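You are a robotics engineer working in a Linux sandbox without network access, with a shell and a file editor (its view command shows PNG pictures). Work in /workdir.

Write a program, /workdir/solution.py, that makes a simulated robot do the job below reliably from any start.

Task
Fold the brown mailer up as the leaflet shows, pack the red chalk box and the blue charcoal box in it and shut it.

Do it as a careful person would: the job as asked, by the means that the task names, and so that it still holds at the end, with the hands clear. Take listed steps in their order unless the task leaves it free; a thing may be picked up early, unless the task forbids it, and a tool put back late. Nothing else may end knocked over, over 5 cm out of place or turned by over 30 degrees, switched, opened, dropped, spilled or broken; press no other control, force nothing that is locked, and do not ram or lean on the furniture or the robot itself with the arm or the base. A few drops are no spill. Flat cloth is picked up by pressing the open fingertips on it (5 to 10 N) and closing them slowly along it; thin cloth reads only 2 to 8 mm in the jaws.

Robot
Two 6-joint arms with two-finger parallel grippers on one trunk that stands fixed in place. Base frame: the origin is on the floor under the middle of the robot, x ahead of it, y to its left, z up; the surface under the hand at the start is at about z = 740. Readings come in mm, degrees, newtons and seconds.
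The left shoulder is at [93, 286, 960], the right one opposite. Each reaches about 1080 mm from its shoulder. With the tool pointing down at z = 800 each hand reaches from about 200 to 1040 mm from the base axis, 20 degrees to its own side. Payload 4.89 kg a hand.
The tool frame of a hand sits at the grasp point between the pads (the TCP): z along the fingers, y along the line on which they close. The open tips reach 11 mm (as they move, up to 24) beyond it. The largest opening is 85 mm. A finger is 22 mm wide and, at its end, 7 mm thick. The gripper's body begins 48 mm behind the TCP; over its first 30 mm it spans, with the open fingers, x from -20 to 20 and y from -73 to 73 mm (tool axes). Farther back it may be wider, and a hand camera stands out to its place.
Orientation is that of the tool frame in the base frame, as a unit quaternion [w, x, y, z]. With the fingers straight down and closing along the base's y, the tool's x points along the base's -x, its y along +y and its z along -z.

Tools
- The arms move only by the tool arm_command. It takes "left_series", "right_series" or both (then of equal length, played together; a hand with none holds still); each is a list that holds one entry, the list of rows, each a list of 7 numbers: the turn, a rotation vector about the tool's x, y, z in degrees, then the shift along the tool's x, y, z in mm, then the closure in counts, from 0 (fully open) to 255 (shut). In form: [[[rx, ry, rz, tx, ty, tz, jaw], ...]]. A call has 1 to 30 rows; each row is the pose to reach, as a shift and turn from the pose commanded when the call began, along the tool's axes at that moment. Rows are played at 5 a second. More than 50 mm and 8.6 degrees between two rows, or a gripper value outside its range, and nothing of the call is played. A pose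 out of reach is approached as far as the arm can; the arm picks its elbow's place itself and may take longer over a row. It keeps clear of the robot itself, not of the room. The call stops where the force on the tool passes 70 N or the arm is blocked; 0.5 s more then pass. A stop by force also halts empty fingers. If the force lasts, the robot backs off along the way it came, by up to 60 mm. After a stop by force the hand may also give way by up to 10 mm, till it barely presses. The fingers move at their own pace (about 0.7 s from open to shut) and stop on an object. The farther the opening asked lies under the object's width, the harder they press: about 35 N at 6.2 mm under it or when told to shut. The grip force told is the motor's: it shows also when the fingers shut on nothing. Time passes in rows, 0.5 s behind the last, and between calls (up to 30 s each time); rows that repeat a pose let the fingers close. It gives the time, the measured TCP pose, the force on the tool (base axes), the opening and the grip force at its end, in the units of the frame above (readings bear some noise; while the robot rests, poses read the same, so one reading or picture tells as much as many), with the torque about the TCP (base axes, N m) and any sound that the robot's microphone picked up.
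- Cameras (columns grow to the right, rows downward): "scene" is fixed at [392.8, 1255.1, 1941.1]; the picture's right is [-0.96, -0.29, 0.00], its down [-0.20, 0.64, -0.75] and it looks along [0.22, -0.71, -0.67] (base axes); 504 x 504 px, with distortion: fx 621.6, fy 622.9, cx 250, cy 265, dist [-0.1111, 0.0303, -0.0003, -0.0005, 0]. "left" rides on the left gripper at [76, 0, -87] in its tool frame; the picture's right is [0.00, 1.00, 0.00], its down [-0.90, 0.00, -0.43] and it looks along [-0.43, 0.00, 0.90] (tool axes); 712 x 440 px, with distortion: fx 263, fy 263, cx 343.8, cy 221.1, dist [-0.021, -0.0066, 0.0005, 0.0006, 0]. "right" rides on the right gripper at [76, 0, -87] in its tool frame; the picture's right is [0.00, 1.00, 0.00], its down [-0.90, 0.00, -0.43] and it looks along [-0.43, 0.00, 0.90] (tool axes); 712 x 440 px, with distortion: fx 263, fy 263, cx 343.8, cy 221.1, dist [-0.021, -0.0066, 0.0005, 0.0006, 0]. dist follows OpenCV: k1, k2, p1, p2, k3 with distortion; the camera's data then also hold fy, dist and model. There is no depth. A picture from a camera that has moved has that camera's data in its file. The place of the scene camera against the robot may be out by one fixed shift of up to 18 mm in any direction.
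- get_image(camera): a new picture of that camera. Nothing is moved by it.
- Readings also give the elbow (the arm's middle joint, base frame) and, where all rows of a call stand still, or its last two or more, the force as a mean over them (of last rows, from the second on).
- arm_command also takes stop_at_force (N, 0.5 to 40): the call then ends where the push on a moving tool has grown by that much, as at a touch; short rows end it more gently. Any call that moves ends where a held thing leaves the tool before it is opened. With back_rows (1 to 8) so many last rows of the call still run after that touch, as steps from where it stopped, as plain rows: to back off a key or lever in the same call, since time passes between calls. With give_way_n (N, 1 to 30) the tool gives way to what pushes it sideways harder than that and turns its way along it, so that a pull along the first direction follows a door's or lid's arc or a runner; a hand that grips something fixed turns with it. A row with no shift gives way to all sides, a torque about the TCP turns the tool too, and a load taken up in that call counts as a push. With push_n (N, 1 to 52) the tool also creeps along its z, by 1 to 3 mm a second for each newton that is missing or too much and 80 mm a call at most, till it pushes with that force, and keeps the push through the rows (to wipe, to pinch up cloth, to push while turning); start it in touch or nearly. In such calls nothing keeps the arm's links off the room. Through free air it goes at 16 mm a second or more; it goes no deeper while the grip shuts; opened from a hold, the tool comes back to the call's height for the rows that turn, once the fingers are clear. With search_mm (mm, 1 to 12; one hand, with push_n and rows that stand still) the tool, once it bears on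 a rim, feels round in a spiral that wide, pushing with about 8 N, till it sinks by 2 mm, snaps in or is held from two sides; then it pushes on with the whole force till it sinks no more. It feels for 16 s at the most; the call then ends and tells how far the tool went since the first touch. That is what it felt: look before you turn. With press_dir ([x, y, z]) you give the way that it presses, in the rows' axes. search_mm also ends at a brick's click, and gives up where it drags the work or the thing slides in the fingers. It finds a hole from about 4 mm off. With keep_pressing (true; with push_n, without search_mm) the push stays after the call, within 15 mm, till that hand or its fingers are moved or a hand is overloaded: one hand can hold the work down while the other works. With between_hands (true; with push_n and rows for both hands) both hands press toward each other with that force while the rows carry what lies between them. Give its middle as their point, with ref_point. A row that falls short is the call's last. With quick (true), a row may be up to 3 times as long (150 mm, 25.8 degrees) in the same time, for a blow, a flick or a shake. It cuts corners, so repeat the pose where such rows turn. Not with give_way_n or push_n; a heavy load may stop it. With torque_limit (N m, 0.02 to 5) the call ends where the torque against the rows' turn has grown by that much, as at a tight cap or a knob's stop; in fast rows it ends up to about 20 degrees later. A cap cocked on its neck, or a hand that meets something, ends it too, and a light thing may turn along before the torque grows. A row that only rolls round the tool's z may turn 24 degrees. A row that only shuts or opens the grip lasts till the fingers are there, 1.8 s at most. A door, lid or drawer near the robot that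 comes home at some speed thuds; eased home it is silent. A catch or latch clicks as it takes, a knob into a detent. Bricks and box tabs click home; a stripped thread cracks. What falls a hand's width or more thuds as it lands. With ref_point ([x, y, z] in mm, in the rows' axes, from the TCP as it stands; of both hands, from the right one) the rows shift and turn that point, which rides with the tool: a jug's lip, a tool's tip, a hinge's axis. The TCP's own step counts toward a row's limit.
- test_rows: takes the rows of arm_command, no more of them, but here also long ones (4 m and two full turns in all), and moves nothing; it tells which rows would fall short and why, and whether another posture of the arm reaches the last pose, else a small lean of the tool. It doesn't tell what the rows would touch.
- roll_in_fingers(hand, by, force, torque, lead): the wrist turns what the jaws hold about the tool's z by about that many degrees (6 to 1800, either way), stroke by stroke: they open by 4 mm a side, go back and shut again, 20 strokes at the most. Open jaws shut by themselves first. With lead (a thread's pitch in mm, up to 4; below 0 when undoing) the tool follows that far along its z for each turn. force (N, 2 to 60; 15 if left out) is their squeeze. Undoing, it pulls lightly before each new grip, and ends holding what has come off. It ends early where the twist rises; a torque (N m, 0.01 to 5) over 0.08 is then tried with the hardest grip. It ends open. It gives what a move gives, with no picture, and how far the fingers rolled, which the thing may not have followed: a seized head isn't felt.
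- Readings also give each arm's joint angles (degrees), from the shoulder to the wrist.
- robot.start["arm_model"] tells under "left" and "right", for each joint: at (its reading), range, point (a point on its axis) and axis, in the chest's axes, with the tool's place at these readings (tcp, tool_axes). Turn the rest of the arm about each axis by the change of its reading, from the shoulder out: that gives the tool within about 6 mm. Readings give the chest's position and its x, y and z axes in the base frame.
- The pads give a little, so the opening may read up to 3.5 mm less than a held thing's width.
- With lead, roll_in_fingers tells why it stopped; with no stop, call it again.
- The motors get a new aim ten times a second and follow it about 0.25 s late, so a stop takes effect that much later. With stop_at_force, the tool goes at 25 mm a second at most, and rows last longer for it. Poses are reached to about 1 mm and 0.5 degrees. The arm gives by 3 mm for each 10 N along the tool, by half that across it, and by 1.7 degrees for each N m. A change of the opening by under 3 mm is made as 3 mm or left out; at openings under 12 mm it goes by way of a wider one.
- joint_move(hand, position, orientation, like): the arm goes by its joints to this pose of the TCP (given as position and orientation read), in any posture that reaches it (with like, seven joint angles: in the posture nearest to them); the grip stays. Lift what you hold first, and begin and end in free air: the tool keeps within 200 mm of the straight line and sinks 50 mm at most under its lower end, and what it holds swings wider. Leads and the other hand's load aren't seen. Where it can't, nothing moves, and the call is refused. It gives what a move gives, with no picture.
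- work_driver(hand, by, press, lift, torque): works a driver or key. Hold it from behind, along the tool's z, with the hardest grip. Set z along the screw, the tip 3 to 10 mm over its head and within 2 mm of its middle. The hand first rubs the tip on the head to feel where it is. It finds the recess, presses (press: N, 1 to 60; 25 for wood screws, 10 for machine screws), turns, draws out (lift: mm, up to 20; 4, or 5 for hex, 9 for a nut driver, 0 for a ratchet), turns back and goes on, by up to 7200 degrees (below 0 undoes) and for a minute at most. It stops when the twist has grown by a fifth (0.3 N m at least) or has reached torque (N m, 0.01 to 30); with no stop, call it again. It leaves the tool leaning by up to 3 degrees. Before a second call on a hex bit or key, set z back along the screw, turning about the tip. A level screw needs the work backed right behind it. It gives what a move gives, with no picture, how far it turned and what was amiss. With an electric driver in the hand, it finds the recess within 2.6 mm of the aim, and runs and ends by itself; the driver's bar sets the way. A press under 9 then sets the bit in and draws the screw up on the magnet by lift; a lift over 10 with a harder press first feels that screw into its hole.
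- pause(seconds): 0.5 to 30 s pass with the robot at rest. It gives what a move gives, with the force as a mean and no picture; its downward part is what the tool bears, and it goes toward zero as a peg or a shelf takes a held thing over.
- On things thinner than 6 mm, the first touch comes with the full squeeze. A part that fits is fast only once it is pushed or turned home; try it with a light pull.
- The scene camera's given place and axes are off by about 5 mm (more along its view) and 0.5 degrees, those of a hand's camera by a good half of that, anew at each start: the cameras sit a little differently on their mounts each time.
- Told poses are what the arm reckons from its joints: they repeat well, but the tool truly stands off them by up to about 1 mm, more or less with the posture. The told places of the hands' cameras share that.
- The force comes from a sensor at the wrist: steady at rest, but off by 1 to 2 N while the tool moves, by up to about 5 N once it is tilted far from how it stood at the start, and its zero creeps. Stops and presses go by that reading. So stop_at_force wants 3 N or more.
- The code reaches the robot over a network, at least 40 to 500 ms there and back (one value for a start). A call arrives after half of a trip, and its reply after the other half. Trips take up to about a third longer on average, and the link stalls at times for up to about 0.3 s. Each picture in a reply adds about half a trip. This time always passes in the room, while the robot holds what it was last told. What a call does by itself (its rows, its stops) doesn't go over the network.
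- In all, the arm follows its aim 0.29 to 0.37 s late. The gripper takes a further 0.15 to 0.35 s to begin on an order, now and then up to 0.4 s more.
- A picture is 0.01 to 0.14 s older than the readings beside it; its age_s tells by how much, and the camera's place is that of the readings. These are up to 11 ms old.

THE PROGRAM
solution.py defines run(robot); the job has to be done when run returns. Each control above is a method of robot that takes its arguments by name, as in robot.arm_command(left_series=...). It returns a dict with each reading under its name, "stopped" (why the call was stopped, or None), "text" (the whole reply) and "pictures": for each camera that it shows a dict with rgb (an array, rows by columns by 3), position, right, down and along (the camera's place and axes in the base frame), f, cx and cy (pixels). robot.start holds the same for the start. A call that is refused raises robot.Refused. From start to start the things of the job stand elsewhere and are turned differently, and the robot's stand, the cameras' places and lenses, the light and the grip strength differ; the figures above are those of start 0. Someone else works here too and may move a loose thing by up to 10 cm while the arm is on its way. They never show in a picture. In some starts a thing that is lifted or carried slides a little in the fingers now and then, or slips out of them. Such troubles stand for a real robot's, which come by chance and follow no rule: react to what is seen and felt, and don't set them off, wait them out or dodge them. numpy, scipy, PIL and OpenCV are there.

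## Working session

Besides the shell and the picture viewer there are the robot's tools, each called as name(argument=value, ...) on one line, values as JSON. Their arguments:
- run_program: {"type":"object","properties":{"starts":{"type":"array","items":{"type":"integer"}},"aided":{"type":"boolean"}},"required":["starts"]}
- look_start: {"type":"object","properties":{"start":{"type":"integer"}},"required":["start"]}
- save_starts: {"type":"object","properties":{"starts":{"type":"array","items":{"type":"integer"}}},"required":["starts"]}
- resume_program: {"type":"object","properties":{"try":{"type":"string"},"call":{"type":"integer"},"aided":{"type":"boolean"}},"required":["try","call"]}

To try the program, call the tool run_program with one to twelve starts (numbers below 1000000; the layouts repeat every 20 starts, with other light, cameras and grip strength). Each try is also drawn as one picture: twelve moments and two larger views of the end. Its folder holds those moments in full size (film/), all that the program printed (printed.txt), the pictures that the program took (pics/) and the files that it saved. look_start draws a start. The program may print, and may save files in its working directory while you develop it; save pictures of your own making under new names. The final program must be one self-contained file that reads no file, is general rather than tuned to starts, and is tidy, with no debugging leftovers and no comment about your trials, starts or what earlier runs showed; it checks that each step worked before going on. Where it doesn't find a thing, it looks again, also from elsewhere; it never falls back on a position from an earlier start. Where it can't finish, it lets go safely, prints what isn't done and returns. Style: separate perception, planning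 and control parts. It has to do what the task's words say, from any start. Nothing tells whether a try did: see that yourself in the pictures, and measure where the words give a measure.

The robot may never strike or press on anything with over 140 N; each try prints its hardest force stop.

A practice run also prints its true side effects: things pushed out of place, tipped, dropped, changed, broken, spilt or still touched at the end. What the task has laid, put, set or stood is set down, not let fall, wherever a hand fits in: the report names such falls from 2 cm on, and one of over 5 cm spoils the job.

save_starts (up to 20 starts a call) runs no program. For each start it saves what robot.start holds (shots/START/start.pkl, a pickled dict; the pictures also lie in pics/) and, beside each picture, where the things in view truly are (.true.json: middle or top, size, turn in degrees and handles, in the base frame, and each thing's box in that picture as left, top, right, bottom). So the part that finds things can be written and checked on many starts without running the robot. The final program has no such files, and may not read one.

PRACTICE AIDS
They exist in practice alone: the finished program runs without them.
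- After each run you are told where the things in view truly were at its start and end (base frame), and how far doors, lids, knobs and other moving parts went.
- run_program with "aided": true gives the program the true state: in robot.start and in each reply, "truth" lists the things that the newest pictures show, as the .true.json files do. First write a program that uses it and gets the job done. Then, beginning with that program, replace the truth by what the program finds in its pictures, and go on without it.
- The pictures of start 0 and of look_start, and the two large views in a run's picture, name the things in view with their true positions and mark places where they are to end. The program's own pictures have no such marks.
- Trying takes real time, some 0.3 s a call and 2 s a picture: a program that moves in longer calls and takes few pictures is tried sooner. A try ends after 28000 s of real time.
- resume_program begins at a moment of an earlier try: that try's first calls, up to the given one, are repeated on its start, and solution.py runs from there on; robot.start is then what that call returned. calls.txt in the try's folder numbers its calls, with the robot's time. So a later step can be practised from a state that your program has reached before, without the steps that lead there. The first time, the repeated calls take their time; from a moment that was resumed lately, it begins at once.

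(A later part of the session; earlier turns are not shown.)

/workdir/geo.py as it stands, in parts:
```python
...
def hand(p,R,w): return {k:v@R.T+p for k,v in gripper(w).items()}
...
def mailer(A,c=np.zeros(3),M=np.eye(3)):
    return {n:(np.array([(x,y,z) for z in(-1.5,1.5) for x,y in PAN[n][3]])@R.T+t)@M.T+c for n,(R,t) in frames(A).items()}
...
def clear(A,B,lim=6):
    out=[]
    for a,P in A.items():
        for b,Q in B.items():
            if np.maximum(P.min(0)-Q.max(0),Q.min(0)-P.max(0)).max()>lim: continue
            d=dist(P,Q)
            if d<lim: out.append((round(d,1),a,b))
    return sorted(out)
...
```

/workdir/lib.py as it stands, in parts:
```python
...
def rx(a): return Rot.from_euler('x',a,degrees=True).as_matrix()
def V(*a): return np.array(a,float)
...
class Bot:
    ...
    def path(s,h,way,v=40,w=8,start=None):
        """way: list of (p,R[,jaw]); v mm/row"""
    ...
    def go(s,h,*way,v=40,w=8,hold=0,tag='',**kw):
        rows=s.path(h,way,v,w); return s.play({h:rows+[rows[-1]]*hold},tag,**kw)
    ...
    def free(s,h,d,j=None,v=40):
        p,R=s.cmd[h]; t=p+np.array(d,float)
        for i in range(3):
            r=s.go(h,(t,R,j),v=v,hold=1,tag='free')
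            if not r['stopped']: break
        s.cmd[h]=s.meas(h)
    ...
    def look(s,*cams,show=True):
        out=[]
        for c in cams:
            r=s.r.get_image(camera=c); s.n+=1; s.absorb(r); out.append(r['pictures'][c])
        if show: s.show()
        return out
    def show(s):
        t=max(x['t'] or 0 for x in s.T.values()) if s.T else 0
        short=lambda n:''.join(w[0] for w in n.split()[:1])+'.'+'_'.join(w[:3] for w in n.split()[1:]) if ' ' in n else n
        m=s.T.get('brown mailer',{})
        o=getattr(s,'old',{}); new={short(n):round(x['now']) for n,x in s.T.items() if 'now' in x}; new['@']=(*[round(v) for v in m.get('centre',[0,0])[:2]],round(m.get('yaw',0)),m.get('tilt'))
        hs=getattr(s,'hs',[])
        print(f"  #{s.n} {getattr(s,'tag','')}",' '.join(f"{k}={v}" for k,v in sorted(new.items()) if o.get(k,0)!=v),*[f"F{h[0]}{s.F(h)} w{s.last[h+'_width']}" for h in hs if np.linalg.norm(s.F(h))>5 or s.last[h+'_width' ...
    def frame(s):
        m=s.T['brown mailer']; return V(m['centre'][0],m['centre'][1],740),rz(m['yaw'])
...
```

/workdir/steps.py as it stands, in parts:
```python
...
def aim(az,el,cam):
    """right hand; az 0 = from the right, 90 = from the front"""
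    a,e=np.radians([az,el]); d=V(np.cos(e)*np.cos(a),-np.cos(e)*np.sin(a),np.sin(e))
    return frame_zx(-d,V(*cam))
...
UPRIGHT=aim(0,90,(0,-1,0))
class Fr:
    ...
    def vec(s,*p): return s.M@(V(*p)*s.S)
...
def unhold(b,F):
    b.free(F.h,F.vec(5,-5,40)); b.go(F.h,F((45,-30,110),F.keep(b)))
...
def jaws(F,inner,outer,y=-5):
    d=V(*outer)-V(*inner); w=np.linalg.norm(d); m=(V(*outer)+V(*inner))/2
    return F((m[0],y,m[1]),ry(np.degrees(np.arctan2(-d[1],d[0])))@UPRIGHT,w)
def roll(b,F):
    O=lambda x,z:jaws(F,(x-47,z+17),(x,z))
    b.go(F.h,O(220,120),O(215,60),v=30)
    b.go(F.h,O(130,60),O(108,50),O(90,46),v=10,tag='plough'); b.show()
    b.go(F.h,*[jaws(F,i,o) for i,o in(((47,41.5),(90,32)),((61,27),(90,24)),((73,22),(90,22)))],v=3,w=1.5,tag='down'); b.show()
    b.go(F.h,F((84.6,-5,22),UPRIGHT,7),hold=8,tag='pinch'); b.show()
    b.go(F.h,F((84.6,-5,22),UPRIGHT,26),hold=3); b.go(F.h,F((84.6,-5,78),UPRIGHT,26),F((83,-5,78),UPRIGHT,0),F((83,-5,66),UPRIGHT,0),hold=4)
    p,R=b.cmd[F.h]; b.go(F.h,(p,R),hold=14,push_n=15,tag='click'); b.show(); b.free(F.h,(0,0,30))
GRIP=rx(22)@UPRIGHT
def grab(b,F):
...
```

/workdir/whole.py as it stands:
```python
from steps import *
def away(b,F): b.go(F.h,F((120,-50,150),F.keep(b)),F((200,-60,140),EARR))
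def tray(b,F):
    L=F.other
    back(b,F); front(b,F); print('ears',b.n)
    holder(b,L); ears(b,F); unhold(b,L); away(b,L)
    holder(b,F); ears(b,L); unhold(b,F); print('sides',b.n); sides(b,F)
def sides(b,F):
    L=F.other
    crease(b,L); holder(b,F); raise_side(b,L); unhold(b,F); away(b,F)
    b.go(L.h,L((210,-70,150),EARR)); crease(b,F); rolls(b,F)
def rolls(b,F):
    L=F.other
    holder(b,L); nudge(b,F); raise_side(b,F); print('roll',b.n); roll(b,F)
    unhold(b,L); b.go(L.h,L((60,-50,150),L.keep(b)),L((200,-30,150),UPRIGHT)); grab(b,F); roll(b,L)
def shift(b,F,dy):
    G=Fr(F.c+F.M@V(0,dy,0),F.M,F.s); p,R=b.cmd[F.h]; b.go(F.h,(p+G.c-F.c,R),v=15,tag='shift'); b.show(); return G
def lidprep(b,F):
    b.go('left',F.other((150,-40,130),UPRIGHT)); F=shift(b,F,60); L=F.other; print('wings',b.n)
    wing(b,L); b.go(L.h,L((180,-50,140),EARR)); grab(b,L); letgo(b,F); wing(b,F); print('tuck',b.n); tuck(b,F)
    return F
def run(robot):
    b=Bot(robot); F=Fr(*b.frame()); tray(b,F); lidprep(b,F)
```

```bash
cd /workdir && cat geo.py && cat dry.py && cat dryrun.py && cat mont.py
```

```text
"""dev only: offline geometry (gripper, arm, mailer), clearances, renderer"""
from lib import *
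import cv2
from PIL import Image
AM=pickle.load(open('/workdir/shots/0/start.pkl','rb'))['arm_model']
def fk(h,q,full=False):
    m=AM[h]; R=np.eye(3); t=np.zeros(3); pts=[]; axs=[]
    for i in range(7):
        a=np.array(m['axis'][i]); p=np.array(m['point'][i])+V(0,0,960)
        pts.append(R@p+t); axs.append(R@a)
        if i==2: continue
        Q=Rot.from_rotvec(unit(a)*(q[i]-m['at'][i]),degrees=True).as_matrix()
        t=R@(p-Q@p)+t; R=R@Q
    P=R@(np.array(m['tcp'])+V(0,0,960))+t; T=R@np.array(m['tool_axes']).T
    return (P,T,pts,axs) if full else (P,T)
def ik(h,p,R,q=None):
    q=np.array(AM[h]['at'] if q is None else q,float)
    for it in range(120):
        P,T,pts,axs=fk(h,q,True)
        e=np.r_[(p-P)/300,Rot.from_matrix(R@T.T).as_rotvec()]
        if np.linalg.norm(e)<1e-3: break
        J=np.array([np.r_[np.cross(a,P-c)/300,a] for a,c in zip(axs,pts)]).T
        d=np.degrees(J.T@np.linalg.solve(J@J.T+1e-3*np.eye(6),e)); d*=min(1,12/np.abs(d).max())
        q=np.clip(q+d,*np.array(AM[h]['range']).T)
    return q,np.linalg.norm(e)*300
def box(c,hs,R=np.eye(3)):
    s=np.array([[i,j,k] for i in(-1,1) for j in(-1,1) for k in(-1,1)])*hs
    return s@R.T+c
def link(a,b,hx,r):
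    a=V(0,*a);b=V(0,*b);d=b-a;L=np.linalg.norm(d);z=d/L
    return box((a+b)/2,V(hx,r,L/2+r*.7),np.column_stack([V(1,0,0),np.cross(z,V(1,0,0)),z]))
def cyl(a,b,r,n=12):
    z=unit(b-a); x=unit(np.cross(z,V(.3,.5,.81))); y=np.cross(z,x); t=np.arange(n)*2*np.pi/n
    ring=r*(np.outer(np.cos(t),x)+np.outer(np.sin(t),y)); return np.vstack([a+ring,b+ring])
def tiplen(w): return 60.9+np.sqrt(57.5**2-(w/2-5.7)**2)+44.5-138.8
def gripper(w):
    out={}
    S0=V(13.2,60.9-138.8); S1=V(w/2+7.5,tiplen(w)-44.5); C1=S1+V(18,-6.5); D0=V(30.6,54.9-138.8); D1=C1-V(6.1,49.6)
    dl=np.arctan2(S1[1]-S0[1],S1[0]-S0[0])-np.arctan2(44,37); D1=D0+V(31.5*np.cos(dl)+6.1*np.sin(dl),31.5*np.sin(dl)-6.1*np.cos(dl))
    t=tiplen(w)
    for s,n in((1,'+'),(-1,'-')):
        f=V(1,s,1)
        out['pad'+n]=box(V(0,w/2+3.5,t-18.75),V(11,3.5,18.75))*f
        out['back'+n]=box(V(0,w/2+10.5,t-26),V(7.5,3.5,19))*f
        out['knuckle'+n]=link(S1,C1,13,6)*f
        out['spring'+n]=link(S0,S1,19,5.5)*f
        out['coupler'+n]=link(D1,C1,13,6)*f
        out['driver'+n]=link(D0,D1,6,6)*f
    out['palm']=box(V(0,0,-75),V(18,30,25)); out['body']=cyl(V(0,0,-98),V(0,0,-200),38)
    out['block']=box(V(-45,0,-101),V(10,19,19)); out['cam']=box(V(81,0,-98),V(13,14,13),ry(-25)); out['mount']=box(V(52,0,-111),V(18,8,4),ry(-25))
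    return out
def armparts(h,q):
    P,T,p,a=fk(h,q,True); z=T[:,2]
    w2=p[5]; w3=P-z*242; 
    d=unit(p[5]-p[4]); off=unit(w3-w2)
    el=p[3]+d*((p[4]-p[3])@d)
    return {'w3':cyl(w3+z*45,w3-z*58,42),'w23':cyl(w3,w2-off*58,42),'w1':cyl(p[4]-d*55,p[5],42),'fore':cyl(el,p[4],42),'upper':cyl(p[1],p[3],58)}
def hand(p,R,w): return {k:v@R.T+p for k,v in gripper(w).items()}
EAR=[(85,54),(128.5,54),(132.5,58),(132.5,91),(108,105.7),(85,107)]
WING=[(77,111),(87.5,113.4),(97,119.3),(107,128.5),(116.6,140.2),(125,153.5),(125,185.2),(77,202.2)]
def mir(P,sx,sy=1): return [(x*sx,y*sy) for x,y in P]
def rect(x0,x1,y0,y1): return [(x0,y0),(x1,y0),(x1,y1),(x0,y1)]
PAN={'base':(None,None,None,rect(-88,88,-51.5,51.5)),
 'front wall':('base',(0,-51.5),(-1,0),rect(-85,85,-109.4,-51.5)),'back wall':('base',(0,51.5),(1,0),rect(-85,85,51.5,109.5)),
 'lid':('back wall',(0,109.5),(1,0),rect(-77,77,109.5,209)),'tuck flap':('lid',(0,209),(1,0),[(-71,209),(71,209),(71,240),(65,255),(50,261),(-50,261),(-65,255),(-71,240)])}
for s,n in((1,'right'),(-1,'left')):
    PAN[n+' front ear']=('front wall',(85*s,0),(0,-s),mir(EAR,s,-1)); PAN[n+' back ear']=('back wall',(85*s,0),(0,-s),mir(EAR,s))
    PAN[n+' lid wing']=('lid',(77*s,0),(0,-s),mir(WING,s))
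    PAN[n+' outer wall']=('base',(88*s,0),(0,-s),mir(rect(88,146.3,-52.9,52.9),s))
    PAN[n+' wall top']=(n+' outer wall',(146.3*s,0),(0,-s),mir(rect(146.3,153.1,-48.9,48.9),s))
    PAN[n+' inner wall']=(n+' wall top',(153.1*s,0),(0,-s),mir([(153.1,-48.5),(209.3,-45.5),(209.3,45.5),(153.1,48.5)],s))
def frames(A):
    F={'base':(np.eye(3),V(0,0,1.5))}
    for n,(par,pv,ax,_) in PAN.items():
        if par:
            R,t=F[par]; Q=Rot.from_rotvec(V(*ax,0)*A.get(n,0),degrees=True).as_matrix(); p=V(*pv,0)
            F[n]=(R@Q,R@(p-Q@p)+t)
    return F
def mailer(A,c=np.zeros(3),M=np.eye(3)):
    return {n:(np.array([(x,y,z) for z in(-1.5,1.5) for x,y in PAN[n][3]])@R.T+t)@M.T+c for n,(R,t) in frames(A).items()}
def dist(A,B):
    """distance between convex hulls of point sets (GJK-like); 0 if overlapping"""
    from scipy.optimize import nnls
    D=(A[:,None]-B[None]).reshape(-1,3)
    x,_=nnls(np.vstack([D.T,np.full(len(D),1e3)]),V(0,0,0,1e3)); return np.linalg.norm(D.T@x/x.sum())
def clear(A,B,lim=6):
    out=[]
    for a,P in A.items():
        for b,Q in B.items():
            if np.maximum(P.min(0)-Q.max(0),Q.min(0)-P.max(0)).max()>lim: continue
            d=dist(P,Q)
            if d<lim: out.append((round(d,1),a,b))
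    return sorted(out)
def render(groups,eye,at,size=(640,480),f=900):
    from scipy.spatial import ConvexHull
    z=unit(at-eye); x=unit(np.cross(z,UP)); y=np.cross(z,x); W,H=size
    img=np.full((H,W,3),235,np.uint8); zb=np.full((H,W),0.)
    for parts,col in groups:
        for P in parts.values():
            hu=ConvexHull(P); C=(P-eye)@np.array([x,y,z]).T
            if C[:,2].min()<20: continue
            uv=C[:,:2]/C[:,2:]*f+V(W/2,H/2)
            for s,e in zip(hu.simplices,hu.equations):
                if e[:3]@(P[s[0]]-eye)>0: continue
                t=uv[s]; a=np.clip(np.floor(t.min(0)).astype(int),0,size); b=np.clip(np.ceil(t.max(0)).astype(int)+1,0,size)
                if (b<=a).any(): continue
                Mx=np.column_stack([t,np.ones(3)])
                if abs(np.linalg.det(Mx))<1e-3: continue
                U,Vv=np.meshgrid(np.arange(a[0],b[0]),np.arange(a[1],b[1])); l=np.stack([U,Vv,U*0+1],-1)@np.linalg.inv(Mx)
                iz=l@(1/C[s,2]); sl=np.s_[a[1]:b[1],a[0]:b[0]]; m=(l>=-1e-6).all(-1)&(iz>zb[sl])
                zb[sl][m]=iz[m]; img[sl][m]=np.array(col)*(.65+.35*(e[:3]@unit(V(-.5,-.3,.8))))
    return img
def table(edge): return {'table':box(V(edge+400,0,725),V(400,700,15))}
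"""dev only: kinematic stand-in for the robot"""
from geo import *
class Dry:
    Refused=RuntimeError
    def __init__(s,edge=592,c=(612,0),yaw=-90,start=9,quiet=False):
        st=pickle.load(open(f'/workdir/shots/{start}/start.pkl','rb')); s.edge=edge; s.quiet=quiet
        s.q={h:np.array(st[h+'_joint angles'],float) for h in HANDS}; s.w={h:85. for h in HANDS}
        s.pose={h:fk(h,s.q[h]) for h in HANDS}; s.t=0; s.n=0
        s.truth=[dict(name='brown mailer',centre=[c[0],c[1],741],yaw=yaw,tilt=0)]
        s.start=s.reply()
    def reply(s):
        r=dict(time=round(s.t,1),stopped=None,text='',truth=s.truth,pictures={c:None for c in('left','right','scene')})
        for h in HANDS:
            p,R=s.pose[h]; r.update({h+'_position':list(p),h+'_orientation':q_of(R),h+'_ft_force':[0,0,0],h+'_torque':[0,0,0],h+'_width':s.w[h],h+'_gripper_force':0,h+'_joint angles':list(s.q[h])})
        return r
    def get_image(s,camera): s.n+=1; return s.reply()
    def pause(s,seconds): s.n+=1; return s.reply()
    def arm_command(s,left_series=None,right_series=None,**kw):
        s.n+=1; ser={h:v[0] for h,v in(('left',left_series),('right',right_series)) if v}; p0=dict(s.pose); msg={}
        N=len(next(iter(ser.values())))
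        for i in range(N):
            for h,v in ser.items():
                r=v[i]; p,R=p0[h]; P=p+R@np.array(r[3:6]); T=R@Rot.from_rotvec(r[:3],degrees=True).as_matrix()
                q,e=ik(h,P,T,s.q[h]); dq=np.abs(q-s.q[h]).max(); s.q[h]=q; s.pose[h]=(P,T); s.w[h]=max(0,85.2-r[6]/3)
                rg=np.array(AM[h]['range']); m=np.minimum(q-rg[:,0],rg[:,1]-q); m[2]=99
                if e>1: msg[h+' REACH']=(i,round(e),q.round())
                elif m.min()<6: msg[h+' limit']=(i,int(m.argmin())+1,q.round())
                if dq>30: msg[h+' fast']=(i,round(dq))
                if abs(np.sin(np.radians(q[5])))<.25: msg[h+' wrist']=(i,round(q[5]))
            if i%2==0 or i==N-1:
                G={h:{**hand(*s.pose[h],s.w[h]),**armparts(h,s.q[h])} for h in HANDS}
                c=clear(G['left'],G['right'],15)
                if c and c[0][0]<msg.get('hands',(99,))[0]: msg['hands']=(float(c[0][0]),*c[0][1:],i)
                for h in ser:
                    c=[x for x in clear(G[h],table(s.edge),5) if not x[1].startswith('pad')]
                    if c: msg[h+' table']=(float(c[0][0]),c[0][1],i)
        s.t+=N*.2+.7
        if msg: print('  !! call',s.n,msg)
        return s.reply()
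import sys,importlib
from dry import *
import lib
lib.Bot.show=lambda s:None
_i=lib.Bot.__init__
def init(s,r): _i(s,r); s.verbose=False
lib.Bot.__init__=init
_p=lib.Bot.play
m=importlib.import_module(sys.argv[1])
for e in (sys.argv[2:] or [592,650]):
    e=float(e); print('edge',e); m.run(Dry(e,(e+20,0)))
import sys,glob
from PIL import Image, ImageDraw
# mont.py run_prefix [cols] [scale] [first] [last] [cam]
d=sorted(glob.glob(f'/workdir/runs/{sys.argv[1]}*'))[-1]
cols=int(sys.argv[2]) if len(sys.argv)>2 else 2; sc=float(sys.argv[3]) if len(sys.argv)>3 else 1
fs=[f for f in sorted(glob.glob(d+'/pics/*.png')) if not f.split('/')[-1].startswith('000')]
if len(sys.argv)>6: fs=[f for f in fs if any(c in f for c in sys.argv[6].split(','))]
a=int(sys.argv[4]) if len(sys.argv)>4 else 0; b=int(sys.argv[5]) if len(sys.argv)>5 and sys.argv[5]!='-' else None
fs=fs[a:b]
ims=[]
for f in fs:
    m=Image.open(f).convert('RGB')
    if 'scene' not in f: m=m.rotate(180)
    m=m.resize((int(m.width*sc),int(m.height*sc)),Image.LANCZOS); ImageDraw.Draw(m).text((3,3),f.split('/')[-1][:-4],fill=(0,255,0)); ims.append(m)
w=max(m.width for m in ims); h=max(m.height for m in ims)
W=Image.new('RGB',(w*cols,h*-(-len(ims)//cols)))
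for i,m in enumerate(ims): W.paste(m,(i%cols*w,i//cols*h))
W.save('/workdir/tmp/m.png'); print(len(ims),W.size)
```

```bash
cd /workdir && cat runs/011_start9/calls.txt | head -12; cat > solution.py <<'E'
import sys; sys.path.insert(0,'/workdir')
from whole import *
def run(robot):
    b=Bot(robot); b.look('right'); b.verbose=2
    F=Fr(*b.frame()); tray(b,F); b.look('right','left'); lidprep(b,F); b.look('right','left')
E
```

```text
1 3.5 s arm_command
2 5.7 s arm_command
3 8.6 s arm_command
4 9.9 s arm_command
5 11.1 s arm_command
6 13.2 s arm_command
7 13.4 s get_image
8 18.4 s arm_command
9 21.0 s arm_command
10 22.7 s arm_command
11 26.2 s arm_command
12 28.9 s arm_command
```

resume_program(try="011_start9", call=6, aided=true)

```text
start 9: the program ran to its end; ended at 394 s after 125 calls; force stops 0; side effects: none; picture: runs/021_start9/film.png
truly, at the start (base frame, mm): brown mailer middle [739.0, 25.0, 741.0], turned -99.0 degrees; red chalk box middle [809.0, -238.0, 748.0], turned -54.0 degrees; brown mailer inside top [743.0, 24.0, 743.0], turned -99.0 degrees; blue charcoal box middle [843.0, 353.0, 748.0], turned 155.0 degrees; brown mailer right inner wall middle [710.0, -154.0, 741.0], turned to -0.0 degrees (shut 90.0, open 0.0); brown mailer right front ear middle [644.0, -69.0, 741.0], turned to -0.0 degrees (shut 90.0, open 0.0); brown mailer right wall top middle [715.0, -123.0, 741.0], turned to -0.0 degrees (shut 90.0, open 0.0); brown mailer left front ear middle [677.0, 143.0, 741.0], turned to -0.0 degrees (shut 90.0, open 0.0); brown mailer left inner wall middle [767.0, 204.0, 741.0], turned to -0.0 degrees (shut 90.0, open 0.0); brown mailer right outer wall middle [720.0, -91.0, 741.0], turned to -0.0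 degrees (shut 90.0, open 0.0); brown mailer left wall top middle [762.0, 173.0, 741.0], turned to -0.0 degrees (shut 90.0, open 0.0); brown mailer left outer wall middle [757.0, 141.0, 741.0], turned to -0.0 degrees (shut 90.0, open 0.0); brown mailer right back ear middle [800.0, -94.0, 741.0], turned to 0.0 degrees (shut 90.0, open 0.0); brown mailer front wall middle [659.0, 37.0, 741.0], turned to 0.0 degrees (shut 90.0, open 0.0); brown mailer left back ear middle [833.0, 118.0, 741.0], turned to 0.0 degrees (shut 90.0, open 0.0)
truly, at the end (base frame, mm): brown mailer middle [663.0, 74.0, 741.0], turned -87.0 degrees; red chalk box middle [810.0, -202.0, 748.0], turned -56.0 degrees; brown mailer inside top [667.0, 74.0, 743.0], turned -87.0 degrees; blue charcoal box middle [843.0, 353.0, 748.0], turned 155.0 degrees; brown mailer front wall middle [602.0, 70.0, 769.0], turned to 70.4 degrees (shut 90.0, open 0.0); brown mailer left front ear middle [619.0, 158.0, 775.0], turned to 85.1 degrees (shut 90.0, open 0.0); brown mailer left back ear middle [702.0, 163.0, 776.0], turned to 85.5 degrees (shut 90.0, open 0.0); brown mailer left outer wall middle [657.0, 179.0, 765.0], turned to 53.4 degrees (shut 90.0, open 0.0); brown mailer back wall middle [727.0, 77.0, 768.0], turned to 64.0 degrees (shut 90.0, open 0.0); brown mailer left inner wall middle [657.0, 181.0, 819.0], turned to 20.1 degrees (shut 90.0, open 0.0); brown mailer left wall top middle [656.0, 196.0, 792.0], turned to 47.0 degrees (shut 90.0, open 0.0); brown mailer right front ear middle [628.0, -19.0, 775.0], turned to 76.0 degrees (shut 90.0, open 0.0); brown mailer lid middle [762.0, 79.0, 838.0], turned to -0.3 degrees (shut 90.0, open 0.0); brown mailer right back ear middle [711.0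, -12.0, 776.0], turned to 80.7 degrees (shut 90.0, open 0.0); brown mailer left lid wing middle [757.0, 177.0, 839.0], turned to 0.0 degrees (shut 90.0, open 0.0); brown mailer right outer wall middle [669.0, -41.0, 754.0], turned to 25.3 degrees (shut 90.0, open 0.0)
truly, parts that move: brown mailer right inner wall turns from 90 (shut) to 0 (open) degrees: -0 at the start, -0 to 111.4 on the way, 49.5 at the end; brown mailer right front ear turns from 90 (shut) to 0 (open) degrees: -0 at the start, -27.9 to 152.1 on the way, 76 at the end; brown mailer right wall top turns from 90 (shut) to 0 (open) degrees: -0 at the start, -0 to 85.4 on the way, 37.6 at the end; brown mailer left front ear turns from 90 (shut) to 0 (open) degrees: -0 at the start, -27.9 to 146.7 on the way, 85.1 at the end; brown mailer left inner wall turns from 90 (shut) to 0 (open) degrees: -0 at the start, -0 to 40 on the way, 20.1 at the end; brown mailer right outer wall turns from 90 (shut) to 0 (open) degrees: -0 at the start, -0 to 90.4 on the way, 25.3 at the end; brown mailer left wall top turns from 90 (shut) to 0 (open) degrees: -0 at the start, -0 to 85.1 on the way, 47 at the end; brown mailer left outer wall turns from 90 (shut) to 0 (open) degrees: -0 at the start, -0 to 103.5 on the way, 53.4 at the end
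49 l.fro_ear=83 Fl[-0.5  4.3  2.8] w0.0
  #38  l.bac_ear=85 l.lid_win=1
sides 40
  #45 sweep l.inn_wal=10 l.wal_top=85
  #46  l.inn_wal=1 l.wal_top=47
  #53 sweep @=(611, 17, -89, 0) f.wal=80 l.bac_ear=89 l.fro_ear=89 l.out_wal=89 l.wal_top=46
  #54  l.bac_ear=85 l.fro_ear=83
  #63 sweep @=(610, 15, -89, 0) l.out_wal=49 r.fro_ear=86 r.inn_wal=10 r.wal_top=85
  #64  r.inn_wal=1 r.wal_top=47
  #69 nudge @=(609, 16, -89, 0) b.wal=89 l.out_wal=48
  #70 nudge b.wal=82 f.wal=91 l.fro_ear=87
  #71  f.wal=84 l.fro_ear=83
  #74 sweep @=(610, 16, -89, 0) b.wal=80 r.bac_ear=89 r.fro_ear=89 r.out_wal=89
  #75  r.bac_ear=81 r.fro_ear=87
roll 75
  #77 plough @=(610, 15, -89, 0) b.wal=79 r.bac_ear=97 r.fro_ear=90 r.inn_wal=11 r.out_wal=90 r.wal_top=76 Fr[ 0.  -1.8  0.2] w50.4
  #79 down @=(610, 16, -89, 0) b.wal=80 r.bac_ear=90 r.fro_ear=89 r.inn_wal=100 r.wal_top=68 Fr[ 0.  -3.5  1.2] w17.6
  #80 pinch r.fro_ear=90 r.inn_wal=111 r.wal_top=69 Fr[ 0.4 -7.1  1.2] w9.6
  #83 click b.wal=81 r.bac_ear=85 r.fro_ear=87 r.inn_wal=73 r.out_wal=52 r.wal_top=45 Fr[-2.2  1.3 14.3] w0.0
  #90 grab @=(621, 79, -88, 0) b.wal=79 f.wal=68 l.bac_ear=84 l.out_wal=47 r.bac_ear=81 r.fro_ear=76 r.inn_wal=47 r.out_wal=12 r.wal_top=36 Fr[ 1.2  0.8 -1. ] w7.2
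  #92 plough @=(621, 78, -88, 0) b.wal=70 f.wal=70 l.bac_ear=146 l.fro_ear=146 l.inn_wal=11 l.out_wal=104 l.wal_top=80 r.inn_wal=46 r.out_wal=13 r.wal_top=38 Fl[0.4 0.9 4.9] w50.4
  #93 down @=(621, 80, -88, 0) b.wal=71 f.wal=72 l.bac_ear=144 l.fro_ear=144 l.inn_wal=39 l.out_wal=103 l.wal_top=62 r.inn_wal=45 r.out_wal=14 r.wal_top=35 Fl[ 1.7 -2.8  7.3] w24.0
  #94 pinch @=(621, 82, -88, 0) f.wal=71 l.inn_wal=40 l.out_wal=102 r.inn_wal=44 r.wal_top=34 Fl[ 1.4 -4.   9.4] w24.0
  #97 click @=(621, 78, -88, 0) b.wal=68 f.wal=70 l.bac_ear=86 l.fro_ear=85 l.inn_wal=20 l.out_wal=57 l.wal_top=48 r.out_wal=18 r.wal_top=33 Fl[-0.5  0.6  5. ] w0.0
  #100 free 
  #102 shift @=(657, 80, -80, 0) l.out_wal=56 r.inn_wal=42 r.out_wal=20 Fr[-0.5  1.3 -0.8] w7.2
wings 102
  #104 wing @=(667, 79, -85, 2) b.wal=63 l.lid_win=0 lid=0 r.inn_wal=43 r.out_wal=19 r.wal_top=34
  #105 wing 
  #106  @=(668, 79, -85, 2)
  #109 grab @=(669, 79, -85, 2) l.out_wal=54 r.out_wal=20 Fl[-0.6  0.4  0.7] w6.0
  #113 wing @=(662, 74, -87, 0) b.wal=64 l.out_wal=53 l.wal_top=47 r.inn_wal=50 r.out_wal=23 r.wal_top=38
  #114 wing r.out_wal=25
  #115  
tuck 115
  #117 tuckgrip 
  #118 tuck 
  #119 tuck 
  #120 tuck @=(664, 74, -87, 11)
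  #121 back @=(663, 74, -87, 0)
  #123  
  #125
```

```bash
cd /workdir && cat runs/021_start9/printed.txt | head -30; cat runs/019_start9/printed.txt | tail -30; sed -n 78,95p runs/021_start9/calls.txt
```

```text
  #1  @=(612, 16, -90, 0)
  #4 under @=(611, 16, -90, 15)
  #8 back @=(610, 16, -90, 0) b.wal=145 l.bac_ear=-23 lid=1 r.bac_ear=-23 r.lid_win=10 Fr[ 7.2 -0.1  3.2] w0.0
  #9  b.wal=81 l.bac_ear=-9 r.bac_ear=-9
  #15 front @=(612, 16, -89, 0) b.wal=80 f.wal=147 l.fro_ear=-28 r.fro_ear=-28 Fr[-4.5  1.7  7.3] w0.0
  #16  b.wal=79 f.wal=84 l.fro_ear=-12 r.fro_ear=-12
ears 17
  #22 ear @=(613, 16, -89, 0) f.wal=80 r.fro_ear=152
  #25 ear f.wal=79 r.bac_ear=143 r.fro_ear=87
  #26  r.bac_ear=81
  #34 ear @=(612, 17, -89, 0) f.wal=82 l.fro_ear=147
  #37 ear b.wal=78 f.wal=81 l.bac_ear=149 l.fro_ear=83 Fl[-0.5  4.3  2.8] w0.0
  #38  l.bac_ear=85 l.lid_win=1
sides 40
  #45 sweep l.inn_wal=10 l.wal_top=85
  #46  l.inn_wal=1 l.wal_top=47
  #53 sweep @=(611, 17, -89, 0) f.wal=80 l.bac_ear=89 l.fro_ear=89 l.out_wal=89 l.wal_top=46
  #54  l.bac_ear=85 l.fro_ear=83
  #63 sweep @=(610, 15, -89, 0) l.out_wal=49 r.fro_ear=86 r.inn_wal=10 r.wal_top=85
  #64  r.inn_wal=1 r.wal_top=47
  #69 nudge @=(609, 16, -89, 0) b.wal=89 l.out_wal=48
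  #70 nudge b.wal=82 f.wal=91 l.fro_ear=87
  #71  f.wal=84 l.fro_ear=83
  #74 sweep @=(610, 16, -89, 0) b.wal=80 r.bac_ear=89 r.fro_ear=89 r.out_wal=89
  #75  r.bac_ear=81 r.fro_ear=87
roll 75
  #77 plough @=(610, 15, -89, 0) b.wal=79 r.bac_ear=97 r.fro_ear=90 r.inn_wal=11 r.out_wal=90 r.wal_top=76 Fr[ 0.  -1.8  0.2] w50.4
  #79 down @=(610, 16, -89, 0) b.wal=80 r.bac_ear=90 r.fro_ear=89 r.inn_wal=100 r.wal_top=68 Fr[ 0.  -3.5  1.2] w17.6
  #80 pinch r.fro_ear=90 r.inn_wal=111 r.wal_top=69 Fr[ 0.4 -7.1  1.2] w9.6
  #83 click b.wal=81 r.bac_ear=85 r.fro_ear=87 r.inn_wal=73 r.out_wal=52 r.wal_top=45 Fr[-2.2  1.3 14.3] w0.0
  #1  @=(610, 16, -89, 0) b.wal=83 f.wal=83 l.bac_ear=89 l.fro_ear=89 l.inn_wal=78 l.lid_win=1 l.out_wal=90 l.wal_top=86 lid=1 r.bac_ear=80 r.fro_ear=87
19.2 {'left': 197.39999999999998, 'right': 255} [603.4  97.  787.8]
  #2 pinch l.inn_wal=88 l.out_wal=89 l.wal_top=80 Fl[-3.3 -6.6 11.4] w16.8
12 19.6 [] ['stopped', 'text', 'truth', 'pictures']
  #3 pinch l.bac_ear=90 l.fro_ear=90 l.inn_wal=104 l.out_wal=90 l.wal_top=76 Fl[ 0.4 -0.2  9.5] w9.6
8 23.1 [] ['stopped', 'text', 'truth', 'pictures']
  #4 pinch  Fl[ 0.3 -0.3  9.2] w9.6
5 23.3 [] ['stopped', 'text', 'truth', 'pictures']
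  #5 pinch  Fl[ 0.5 -0.3  9.5] w9.6
0 22.6 [] ['stopped', 'text', 'truth', 'pictures']
  #6 open l.bac_ear=89 l.fro_ear=89 l.inn_wal=103 Fl[0.4 0.2 0.4] w29.6
  #9 up r.lid_win=10 Fl[ 0.2 -0.1  0.6] w29.6
78 252.1 s arm_command
79 258.9 s arm_command
80 260.2 s arm_command
81 264.7 s arm_command
82 267.0 s arm_command
83 270.8 s arm_command
84 276.2 s arm_command
85 277.3 s arm_command
86 279.9 s arm_command
87 283.0 s arm_command
88 285.5 s arm_command
89 289.4 s arm_command
90 290.7 s arm_command
91 292.2 s arm_command
92 293.6 s arm_command
93 295.9 s arm_command
94 298.2 s arm_command
95 300.6 s arm_command
```

View /workdir/runs/021_start9/film.png

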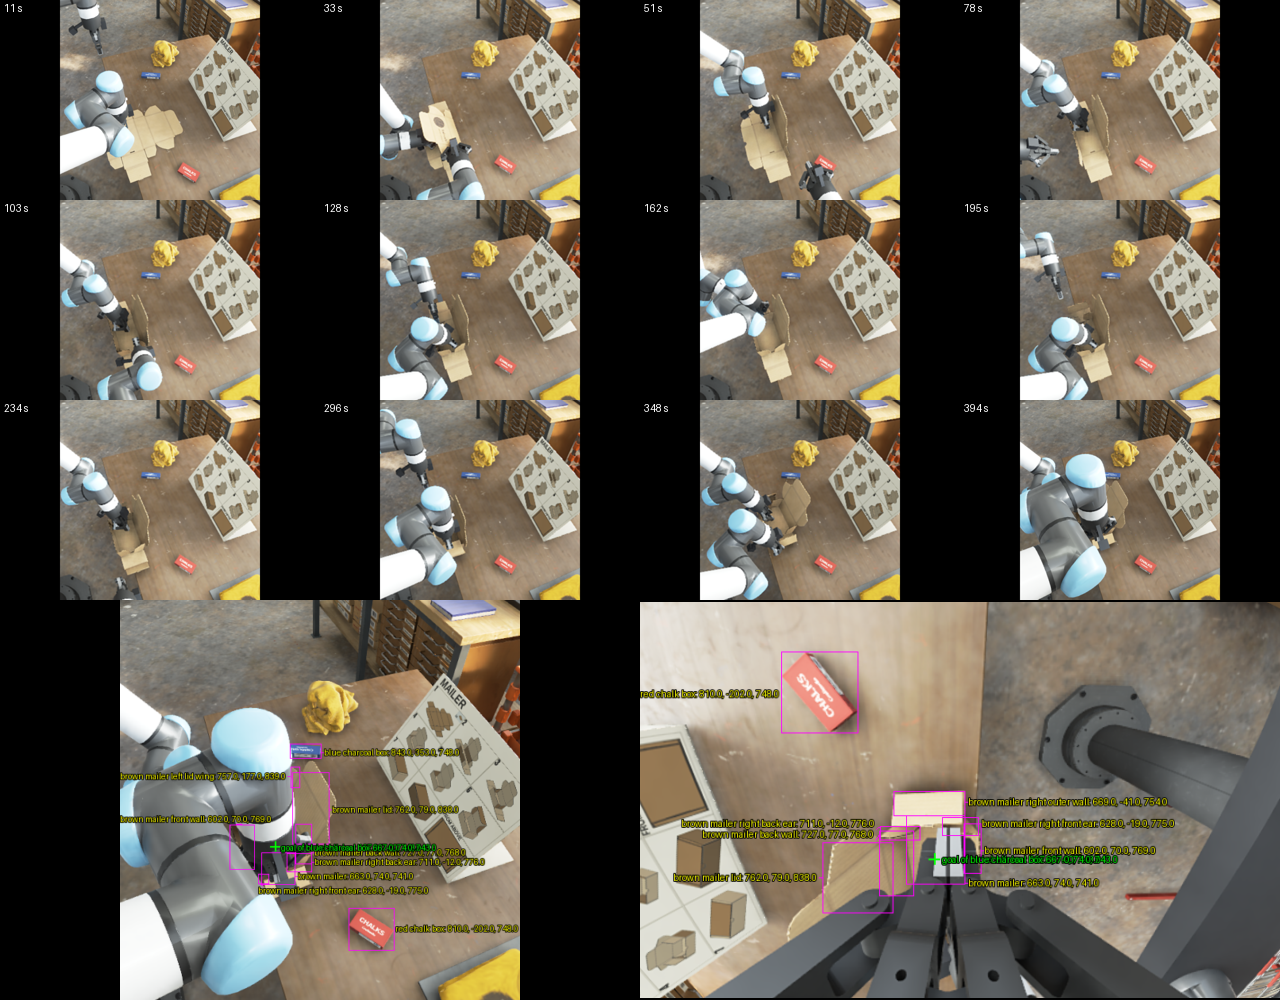

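```bash
cd /workdir && cat > solution.py <<'E'
import sys; sys.path.insert(0,'/workdir')
from whole import *
def run(robot):
    b=Bot(robot); b.look('right'); b.verbose=2
    F=Fr(*b.frame())
    b.go(F.h,*[jaws(F,i,o) for i,o in(((47,41.5),(90,34)),((61,32),(90,30)),((73,30),(90,30)))],v=3,w=1.5,tag='down'); b.show()
    b.go(F.h,F((84.6,-5,30),UPRIGHT,8),hold=5,tag='pinch'); b.show()
    for z in (26,22,18,14):
        b.go(F.h,F((84.6,-5,z),UPRIGHT,8),v=2,hold=1,tag='drag%d'%z); b.show()
    b.go(F.h,F((84.6,-5,14),UPRIGHT,22),hold=3); b.show()
    b.go(F.h,F((84.6,-5,78),UPRIGHT,22)); b.show()
E
```

```text
(no output)
```

resume_program(try="021_start9", call=83, aided=true)

```text
start 9: the program ran to its end; ended at 289 s after 11 calls; force stops 0; side effects: order mailer is still touched; picture: runs/022_start9/film.png
truly, at the start (base frame, mm): brown mailer middle [739.0, 25.0, 741.0], turned -99.0 degrees; red chalk box middle [809.0, -238.0, 748.0], turned -54.0 degrees; brown mailer inside top [743.0, 24.0, 743.0], turned -99.0 degrees; blue charcoal box middle [843.0, 353.0, 748.0], turned 155.0 degrees; brown mailer right inner wall middle [710.0, -154.0, 741.0], turned to -0.0 degrees (shut 90.0, open 0.0); brown mailer right front ear middle [644.0, -69.0, 741.0], turned to -0.0 degrees (shut 90.0, open 0.0); brown mailer right wall top middle [715.0, -123.0, 741.0], turned to -0.0 degrees (shut 90.0, open 0.0); brown mailer left front ear middle [677.0, 143.0, 741.0], turned to -0.0 degrees (shut 90.0, open 0.0); brown mailer left inner wall middle [767.0, 204.0, 741.0], turned to -0.0 degrees (shut 90.0, open 0.0); brown mailer right outer wall middle [720.0, -91.0, 741.0], turned to -0.0 degrees (shut 90.0, open 0.0);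 brown mailer left wall top middle [762.0, 173.0, 741.0], turned to -0.0 degrees (shut 90.0, open 0.0); brown mailer left outer wall middle [757.0, 141.0, 741.0], turned to -0.0 degrees (shut 90.0, open 0.0); brown mailer right back ear middle [800.0, -94.0, 741.0], turned to 0.0 degrees (shut 90.0, open 0.0); brown mailer front wall middle [659.0, 37.0, 741.0], turned to 0.0 degrees (shut 90.0, open 0.0); brown mailer left back ear middle [833.0, 118.0, 741.0], turned to 0.0 degrees (shut 90.0, open 0.0)
truly, at the end (base frame, mm): brown mailer middle [610.0, 15.0, 741.0], turned -89.0 degrees; red chalk box middle [810.0, -202.0, 748.0], turned -56.0 degrees; brown mailer inside top [614.0, 16.0, 743.0], turned -89.0 degrees; blue charcoal box middle [843.0, 353.0, 748.0], turned 155.0 degrees; brown mailer right wall top middle [611.0, -70.0, 801.0], turned to 70.9 degrees (shut 90.0, open 0.0); brown mailer back wall middle [666.0, 16.0, 770.0], turned to 81.1 degrees (shut 90.0, open 0.0); brown mailer left back ear middle [642.0, 103.0, 772.0], turned to 84.6 degrees (shut 90.0, open 0.0); brown mailer left front ear middle [576.0, 102.0, 771.0], turned to 83.3 degrees (shut 90.0, open 0.0); brown mailer right inner wall middle [611.0, -66.0, 774.0], turned to 108.1 degrees (shut 90.0, open 0.0); brown mailer front wall middle [555.0, 15.0, 770.0], turned to 83.5 degrees (shut 90.0, open 0.0); brown mailer right lid wing middle [675.0, -81.0, 849.0], turned to 9.9 degrees (shut 90.0, open 0.0); brown mailer right outer wall middle [611.0, -73.0, 771.0], turned to 89.8 degrees (shut 90.0, open 0.0); brown mailer right front ear middle [579.0, -70.0, 771.0], turned to 89.4 degrees (shut 90.0, open 0.0); brown mailer left outer wall middle [608.0, 123.0, 763.0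], turned to 47.6 degrees (shut 90.0, open 0.0); brown mailer right back ear middle [645.0, -69.0, 772.0], turned to 89.7 degrees (shut 90.0, open 0.0); brown mailer left wall top middle [608.0, 143.0, 788.0], turned to 46.5 degrees (shut 90.0, open 0.0)
truly, parts that move: brown mailer right inner wall turns from 90 (shut) to 0 (open) degrees: -0 at the start, -0 to 110.7 on the way, 108.1 at the end; brown mailer right front ear turns from 90 (shut) to 0 (open) degrees: -0 at the start, -27.9 to 152.1 on the way, 89.4 at the end; brown mailer right wall top turns from 90 (shut) to 0 (open) degrees: -0 at the start, -0 to 85.4 on the way, 70.9 at the end; brown mailer left front ear turns from 90 (shut) to 0 (open) degrees: -0 at the start, -27.9 to 146.7 on the way, 83.3 at the end; brown mailer left inner wall turns from 90 (shut) to 0 (open) degrees: -0 at the start, -0 to 10.7 on the way, 1.3 at the end; brown mailer right outer wall turns from 90 (shut) to 0 (open) degrees: -0 at the start, -0 to 91.4 on the way, 89.8 at the end; brown mailer left wall top turns from 90 (shut) to 0 (open) degrees: -0 at the start, -0 to 85.1 on the way, 46.5 at the end; brown mailer left outer wall turns from 90 (shut) to 0 (open) degrees: -0 at the start, -0 to 89.2 on the way, 47.6 at the end
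  #1  @=(610, 15, -89, 0) b.wal=79 f.wal=84 l.bac_ear=85 l.fro_ear=83 l.out_wal=48 l.wal_top=46 r.bac_ear=97 r.fro_ear=90 r.inn_wal=11 r.lid_win=10 r.out_wal=90 r.wal_top=76
  #4 down b.wal=80 r.bac_ear=89 r.fro_ear=89 r.inn_wal=94 r.out_wal=89 r.wal_top=72 Fr[-0.8  0.5  1.1] w17.2
  #5 pinch r.bac_ear=90 r.fro_ear=90 r.inn_wal=111 r.out_wal=90 r.wal_top=69 Fr[ 2.6 -0.3  0.1] w9.2
  #6 drag26  Fr[-0.1 -0.7  7.7] w9.2
  #7 drag22 b.wal=81 r.inn_wal=110 r.wal_top=70 Fr[-0.6 -1.3  9.1] w9.2
  #8 drag18  Fr[-1.  -1.1  9.7] w9.2
  #9 drag14 r.inn_wal=109 r.wal_top=71 Fr[ 1.  -2.4  9.6] w9.2
  #10  r.fro_ear=89 r.inn_wal=108 Fr[0.2 0.7 0.3] w22.0
  #11   Fr[ 0.1  0.1 -1. ] w22.0
```

```bash
cd /workdir && cat > tmp/c1.py <<'E'
import sys; sys.path.insert(0,'/workdir')
from geo import *
from steps import *
F=Fr(V(0,0,0),np.eye(3)); L=F.other
A={'front wall':82,'back wall':80,'right front ear':90,'right back ear':90,'left front ear':85,'left back ear':85,'right outer wall':90,'right wall top':72,'right inner wall':108,'left outer wall':48,'left wall top':46}
M=mailer(A)
for lean,ya in((25,-10),(30,-5),(30,-10),(35,-5)):
  for el in(50,60,70):
   for yb in (26,32):
    p,R,_=F((84.6,ya,24),rx(lean)@UPRIGHT,10); HA=hand(p,R,10)
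    p,R,_=L((-85,yb,66),rx(0)@aim(0,el,(0,-1,0))); HB=hand(p,R,0)
    f=lambda c:[(float(x[0]),)+x[1:] for x in c[:2]]
    print(lean,ya,el,yb,f(clear(HA,HB,25)),'|',f([c for c in clear(HA,M,12) if 'right' not in c[2]]),'|',f([c for c in clear(HB,M,15) if 'right' not in c[2] or 'wing' in c[2]]))
E
python tmp/c1.py
```

```text
25 -10 50 26 [(14.0, 'block', 'palm'), (17.9, 'block', 'coupler-')] | [(9.8, 'spring+', 'front wall'), (11.8, 'spring-', 'front wall')] | [(0.0, 'block', 'lid'), (0.0, 'block', 'tuck flap')]
25 -10 50 32 [(19.7, 'block', 'palm'), (21.1, 'body', 'cam')] | [(9.8, 'spring+', 'front wall'), (11.8, 'spring-', 'front wall')] | [(0.0, 'block', 'lid'), (0.0, 'block', 'tuck flap')]
25 -10 60 26 [(4.8, 'body', 'cam'), (12.9, 'block', 'palm')] | [(9.8, 'spring+', 'front wall'), (11.8, 'spring-', 'front wall')] | [(0.0, 'block', 'lid'), (0.0, 'block', 'tuck flap')]
25 -10 60 32 [(6.1, 'body', 'cam'), (18.8, 'block', 'spring-')] | [(9.8, 'spring+', 'front wall'), (11.8, 'spring-', 'front wall')] | [(0.0, 'block', 'lid'), (0.0, 'block', 'tuck flap')]
25 -10 70 26 [(0.0, 'body', 'cam'), (10.5, 'block', 'cam')] | [(9.8, 'spring+', 'front wall'), (11.8, 'spring-', 'front wall')] | [(0.0, 'block', 'tuck flap'), (2.0, 'block', 'lid')]
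25 -10 70 32 [(0.0, 'body', 'cam'), (8.1, 'block', 'cam')] | [(9.8, 'spring+', 'front wall'), (11.8, 'spring-', 'front wall')] | [(0.0, 'block', 'tuck flap'), (2.0, 'block', 'lid')]
30 -5 50 26 [(19.1, 'block', 'palm'), (21.7, 'body', 'cam')] | [(9.4, 'spring+', 'front wall'), (11.6, 'spring-', 'front wall')] | [(0.0, 'block', 'lid'), (0.0, 'block', 'tuck flap')]
30 -5 50 32 [(23.0, 'body', 'cam'), (24.9, 'block', 'palm')] | [(9.4, 'spring+', 'front wall'), (11.6, 'spring-', 'front wall')] | [(0.0, 'block', 'lid'), (0.0, 'block', 'tuck flap')]
30 -5 60 26 [(7.0, 'body', 'cam'), (18.2, 'block', 'spring-')] | [(9.4, 'spring+', 'front wall'), (11.6, 'spring-', 'front wall')] | [(0.0, 'block', 'lid'), (0.0, 'block', 'tuck flap')]
30 -5 60 32 [(10.0, 'body', 'cam'), (22.1, 'block', 'cam')] | [(9.4, 'spring+', 'front wall'), (11.6, 'spring-', 'front wall')] | [(0.0, 'block', 'lid'), (0.0, 'block', 'tuck flap')]
30 -5 70 26 [(0.0, 'body', 'cam'), (9.6, 'block', 'cam')] | [(9.4, 'spring+', 'front wall'), (11.6, 'spring-', 'front wall')] | [(0.0, 'block', 'tuck flap'), (2.0, 'block', 'lid')]
30 -5 70 32 [(0.0, 'body', 'cam'), (7.2, 'block', 'cam')] | [(9.4, 'spring+', 'front wall'), (11.6, 'spring-', 'front wall')] | [(0.0, 'block', 'tuck flap'), (2.0, 'block', 'lid')]
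30 -10 50 26 [(22.7, 'body', 'cam'), (23.9, 'block', 'palm')] | [(5.1, 'spring+', 'front wall'), (8.4, 'spring-', 'front wall')] | [(0.0, 'block', 'lid'), (0.0, 'block', 'tuck flap')]
30 -10 50 32 [(24.1, 'body', 'cam')] | [(5.1, 'spring+', 'front wall'), (8.4, 'spring-', 'front wall')] | [(0.0, 'block', 'lid'), (0.0, 'block', 'tuck flap')]
30 -10 60 26 [(9.4, 'body', 'cam'), (22.4, 'block', 'cam')] | [(5.1, 'spring+', 'front wall'), (8.4, 'spring-', 'front wall')] | [(0.0, 'block', 'lid'), (0.0, 'block', 'tuck flap')]
30 -10 60 32 [(13.0, 'body', 'cam'), (21.2, 'block', 'cam')] | [(5.1, 'spring+', 'front wall'), (8.4, 'spring-', 'front wall')] | [(0.0, 'block', 'lid'), (0.0, 'block', 'tuck flap')]
30 -10 70 26 [(0.0, 'body', 'cam'), (7.6, 'block', 'cam')] | [(5.1, 'spring+', 'front wall'), (8.4, 'spring-', 'front wall')] | [(0.0, 'block', 'tuck flap'), (2.0, 'block', 'lid')]
30 -10 70 32 [(2.3, 'body', 'cam'), (5.2, 'block', 'cam')] | [(5.1, 'spring+', 'front wall'), (8.4, 'spring-', 'front wall')] | [(0.0, 'block', 'tuck flap'), (2.0, 'block', 'lid')]
35 -5 50 26 [] | [(4.4, 'spring+', 'front wall'), (8.1, 'spring-', 'front wall')] | [(0.0, 'block', 'lid'), (0.0, 'block', 'tuck flap')]
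35 -5 50 32 [] | [(4.4, 'spring+', 'front wall'), (8.1, 'spring-', 'front wall')] | [(0.0, 'block', 'lid'), (0.0, 'block', 'tuck flap')]
35 -5 60 26 [(15.4, 'body', 'cam'), (20.9, 'block', 'cam')] | [(4.4, 'spring+', 'front wall'), (8.1, 'spring-', 'front wall')] | [(0.0, 'block', 'lid'), (0.0, 'block', 'tuck flap')]
35 -5 60 32 [(18.8, 'body', 'cam'), (20.7, 'block', 'cam')] | [(4.4, 'spring+', 'front wall'), (8.1, 'spring-', 'front wall')] | [(0.0, 'block', 'lid'), (0.0, 'block', 'tuck flap')]
35 -5 70 26 [(5.1, 'body', 'cam'), (6.7, 'block', 'cam')] | [(4.4, 'spring+', 'front wall'), (8.1, 'spring-', 'front wall')] | [(0.0, 'block', 'tuck flap'), (2.0, 'block', 'lid')]
35 -5 70 32 [(4.7, 'block', 'cam'), (9.7, 'body', 'cam')] | [(4.4, 'spring+', 'front wall'), (8.1, 'spring-', 'front wall')] | [(0.0, 'block', 'tuck flap'), (2.0, 'block', 'lid')]
```

```bash
cd /workdir && python - <<'E'
s=open('steps.py').read()
a=s.index("    b.go(F.h,*[jaws(F,i,o) for i,o in(((47,41.5)"); z=s.index("GRIP=rx(22)")
s=s[:a]+'''    b.go(F.h,*[jaws(F,i,o) for i,o in(((47,41.5),(90,32)),((61,27),(90,26)),((75,26),(90,26)))],v=3,w=1.5,tag='down'); b.show()
PINCH=rx(28)@UPRIGHT; THUMB=aim(12,48,(0,-1,0))
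def pinch(b,F):
    b.go(F.h,F((83,-8,25),PINCH,15),w=4); b.go(F.h,F((84.6,-8,24),PINCH,8),hold=5,tag='pinch'); b.show()
def click(b,F):
    L=F.other
    b.go(L.h,L((30,-10,130),THUMB),L((-30,24,95),THUMB),L((-84,24,80),THUMB),L((-84,24,72),THUMB),v=25,hold=2)
    p,R=b.cmd[L.h]; r=b.go(L.h,(p,R),hold=14,push_n=22,press_dir=list(R.T@V(0,0,-1)),tag='click'); b.show()
    b.free(L.h,F.vec(-8,0,25)); b.go(L.h,L((30,-10,130),THUMB)); b.show()
'''+s[z:]
open('steps.py','w').write(s)
E
cat > solution.py <<'E'
import sys; sys.path.insert(0,'/workdir')
from whole import *
def run(robot):
    b=Bot(robot); b.look('right'); b.verbose=2
    F=Fr(*b.frame()); L=F.other
    b.go(F.h,*[jaws(F,i,o) for i,o in(((47,41.5),(90,32)),((61,27),(90,26)),((75,26),(90,26)))],v=3,w=1.5,tag='down'); b.show()
    unhold(b,L); b.go(L.h,L((90,-30,140),THUMB)); pinch(b,F); click(b,F)
    b.go(L.h,L((180,-10,140),UPRIGHT))
    roll(b,L); pinch(b,L); 
    b.go(F.h,F((84.6,-8,24),PINCH,26),hold=3); b.go(F.h,F((84.6,-50,110),PINCH,26),F((100,-30,140),THUMB)); b.show()
    click(b,L); b.look('right')
E
sed -i 's/yb in (26,32)/yb in (24,)/; s/for el in(50,60,70)/for el in(48,)/; s/aim(0,el,/aim(12,el,/; s/((25,-10),(30,-5),(30,-10),(35,-5))/((28,-8),)/' tmp/c1.py; python tmp/c1.py
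```

```text
28 -8 48 24 [(8.3, 'block', 'palm'), (10.0, 'block', 'coupler-')] | [(8.8, 'spring+', 'front wall'), (11.0, 'spring-', 'front wall')] | [(10.1, 'block', 'lid'), (13.6, 'block', 'tuck flap')]
```

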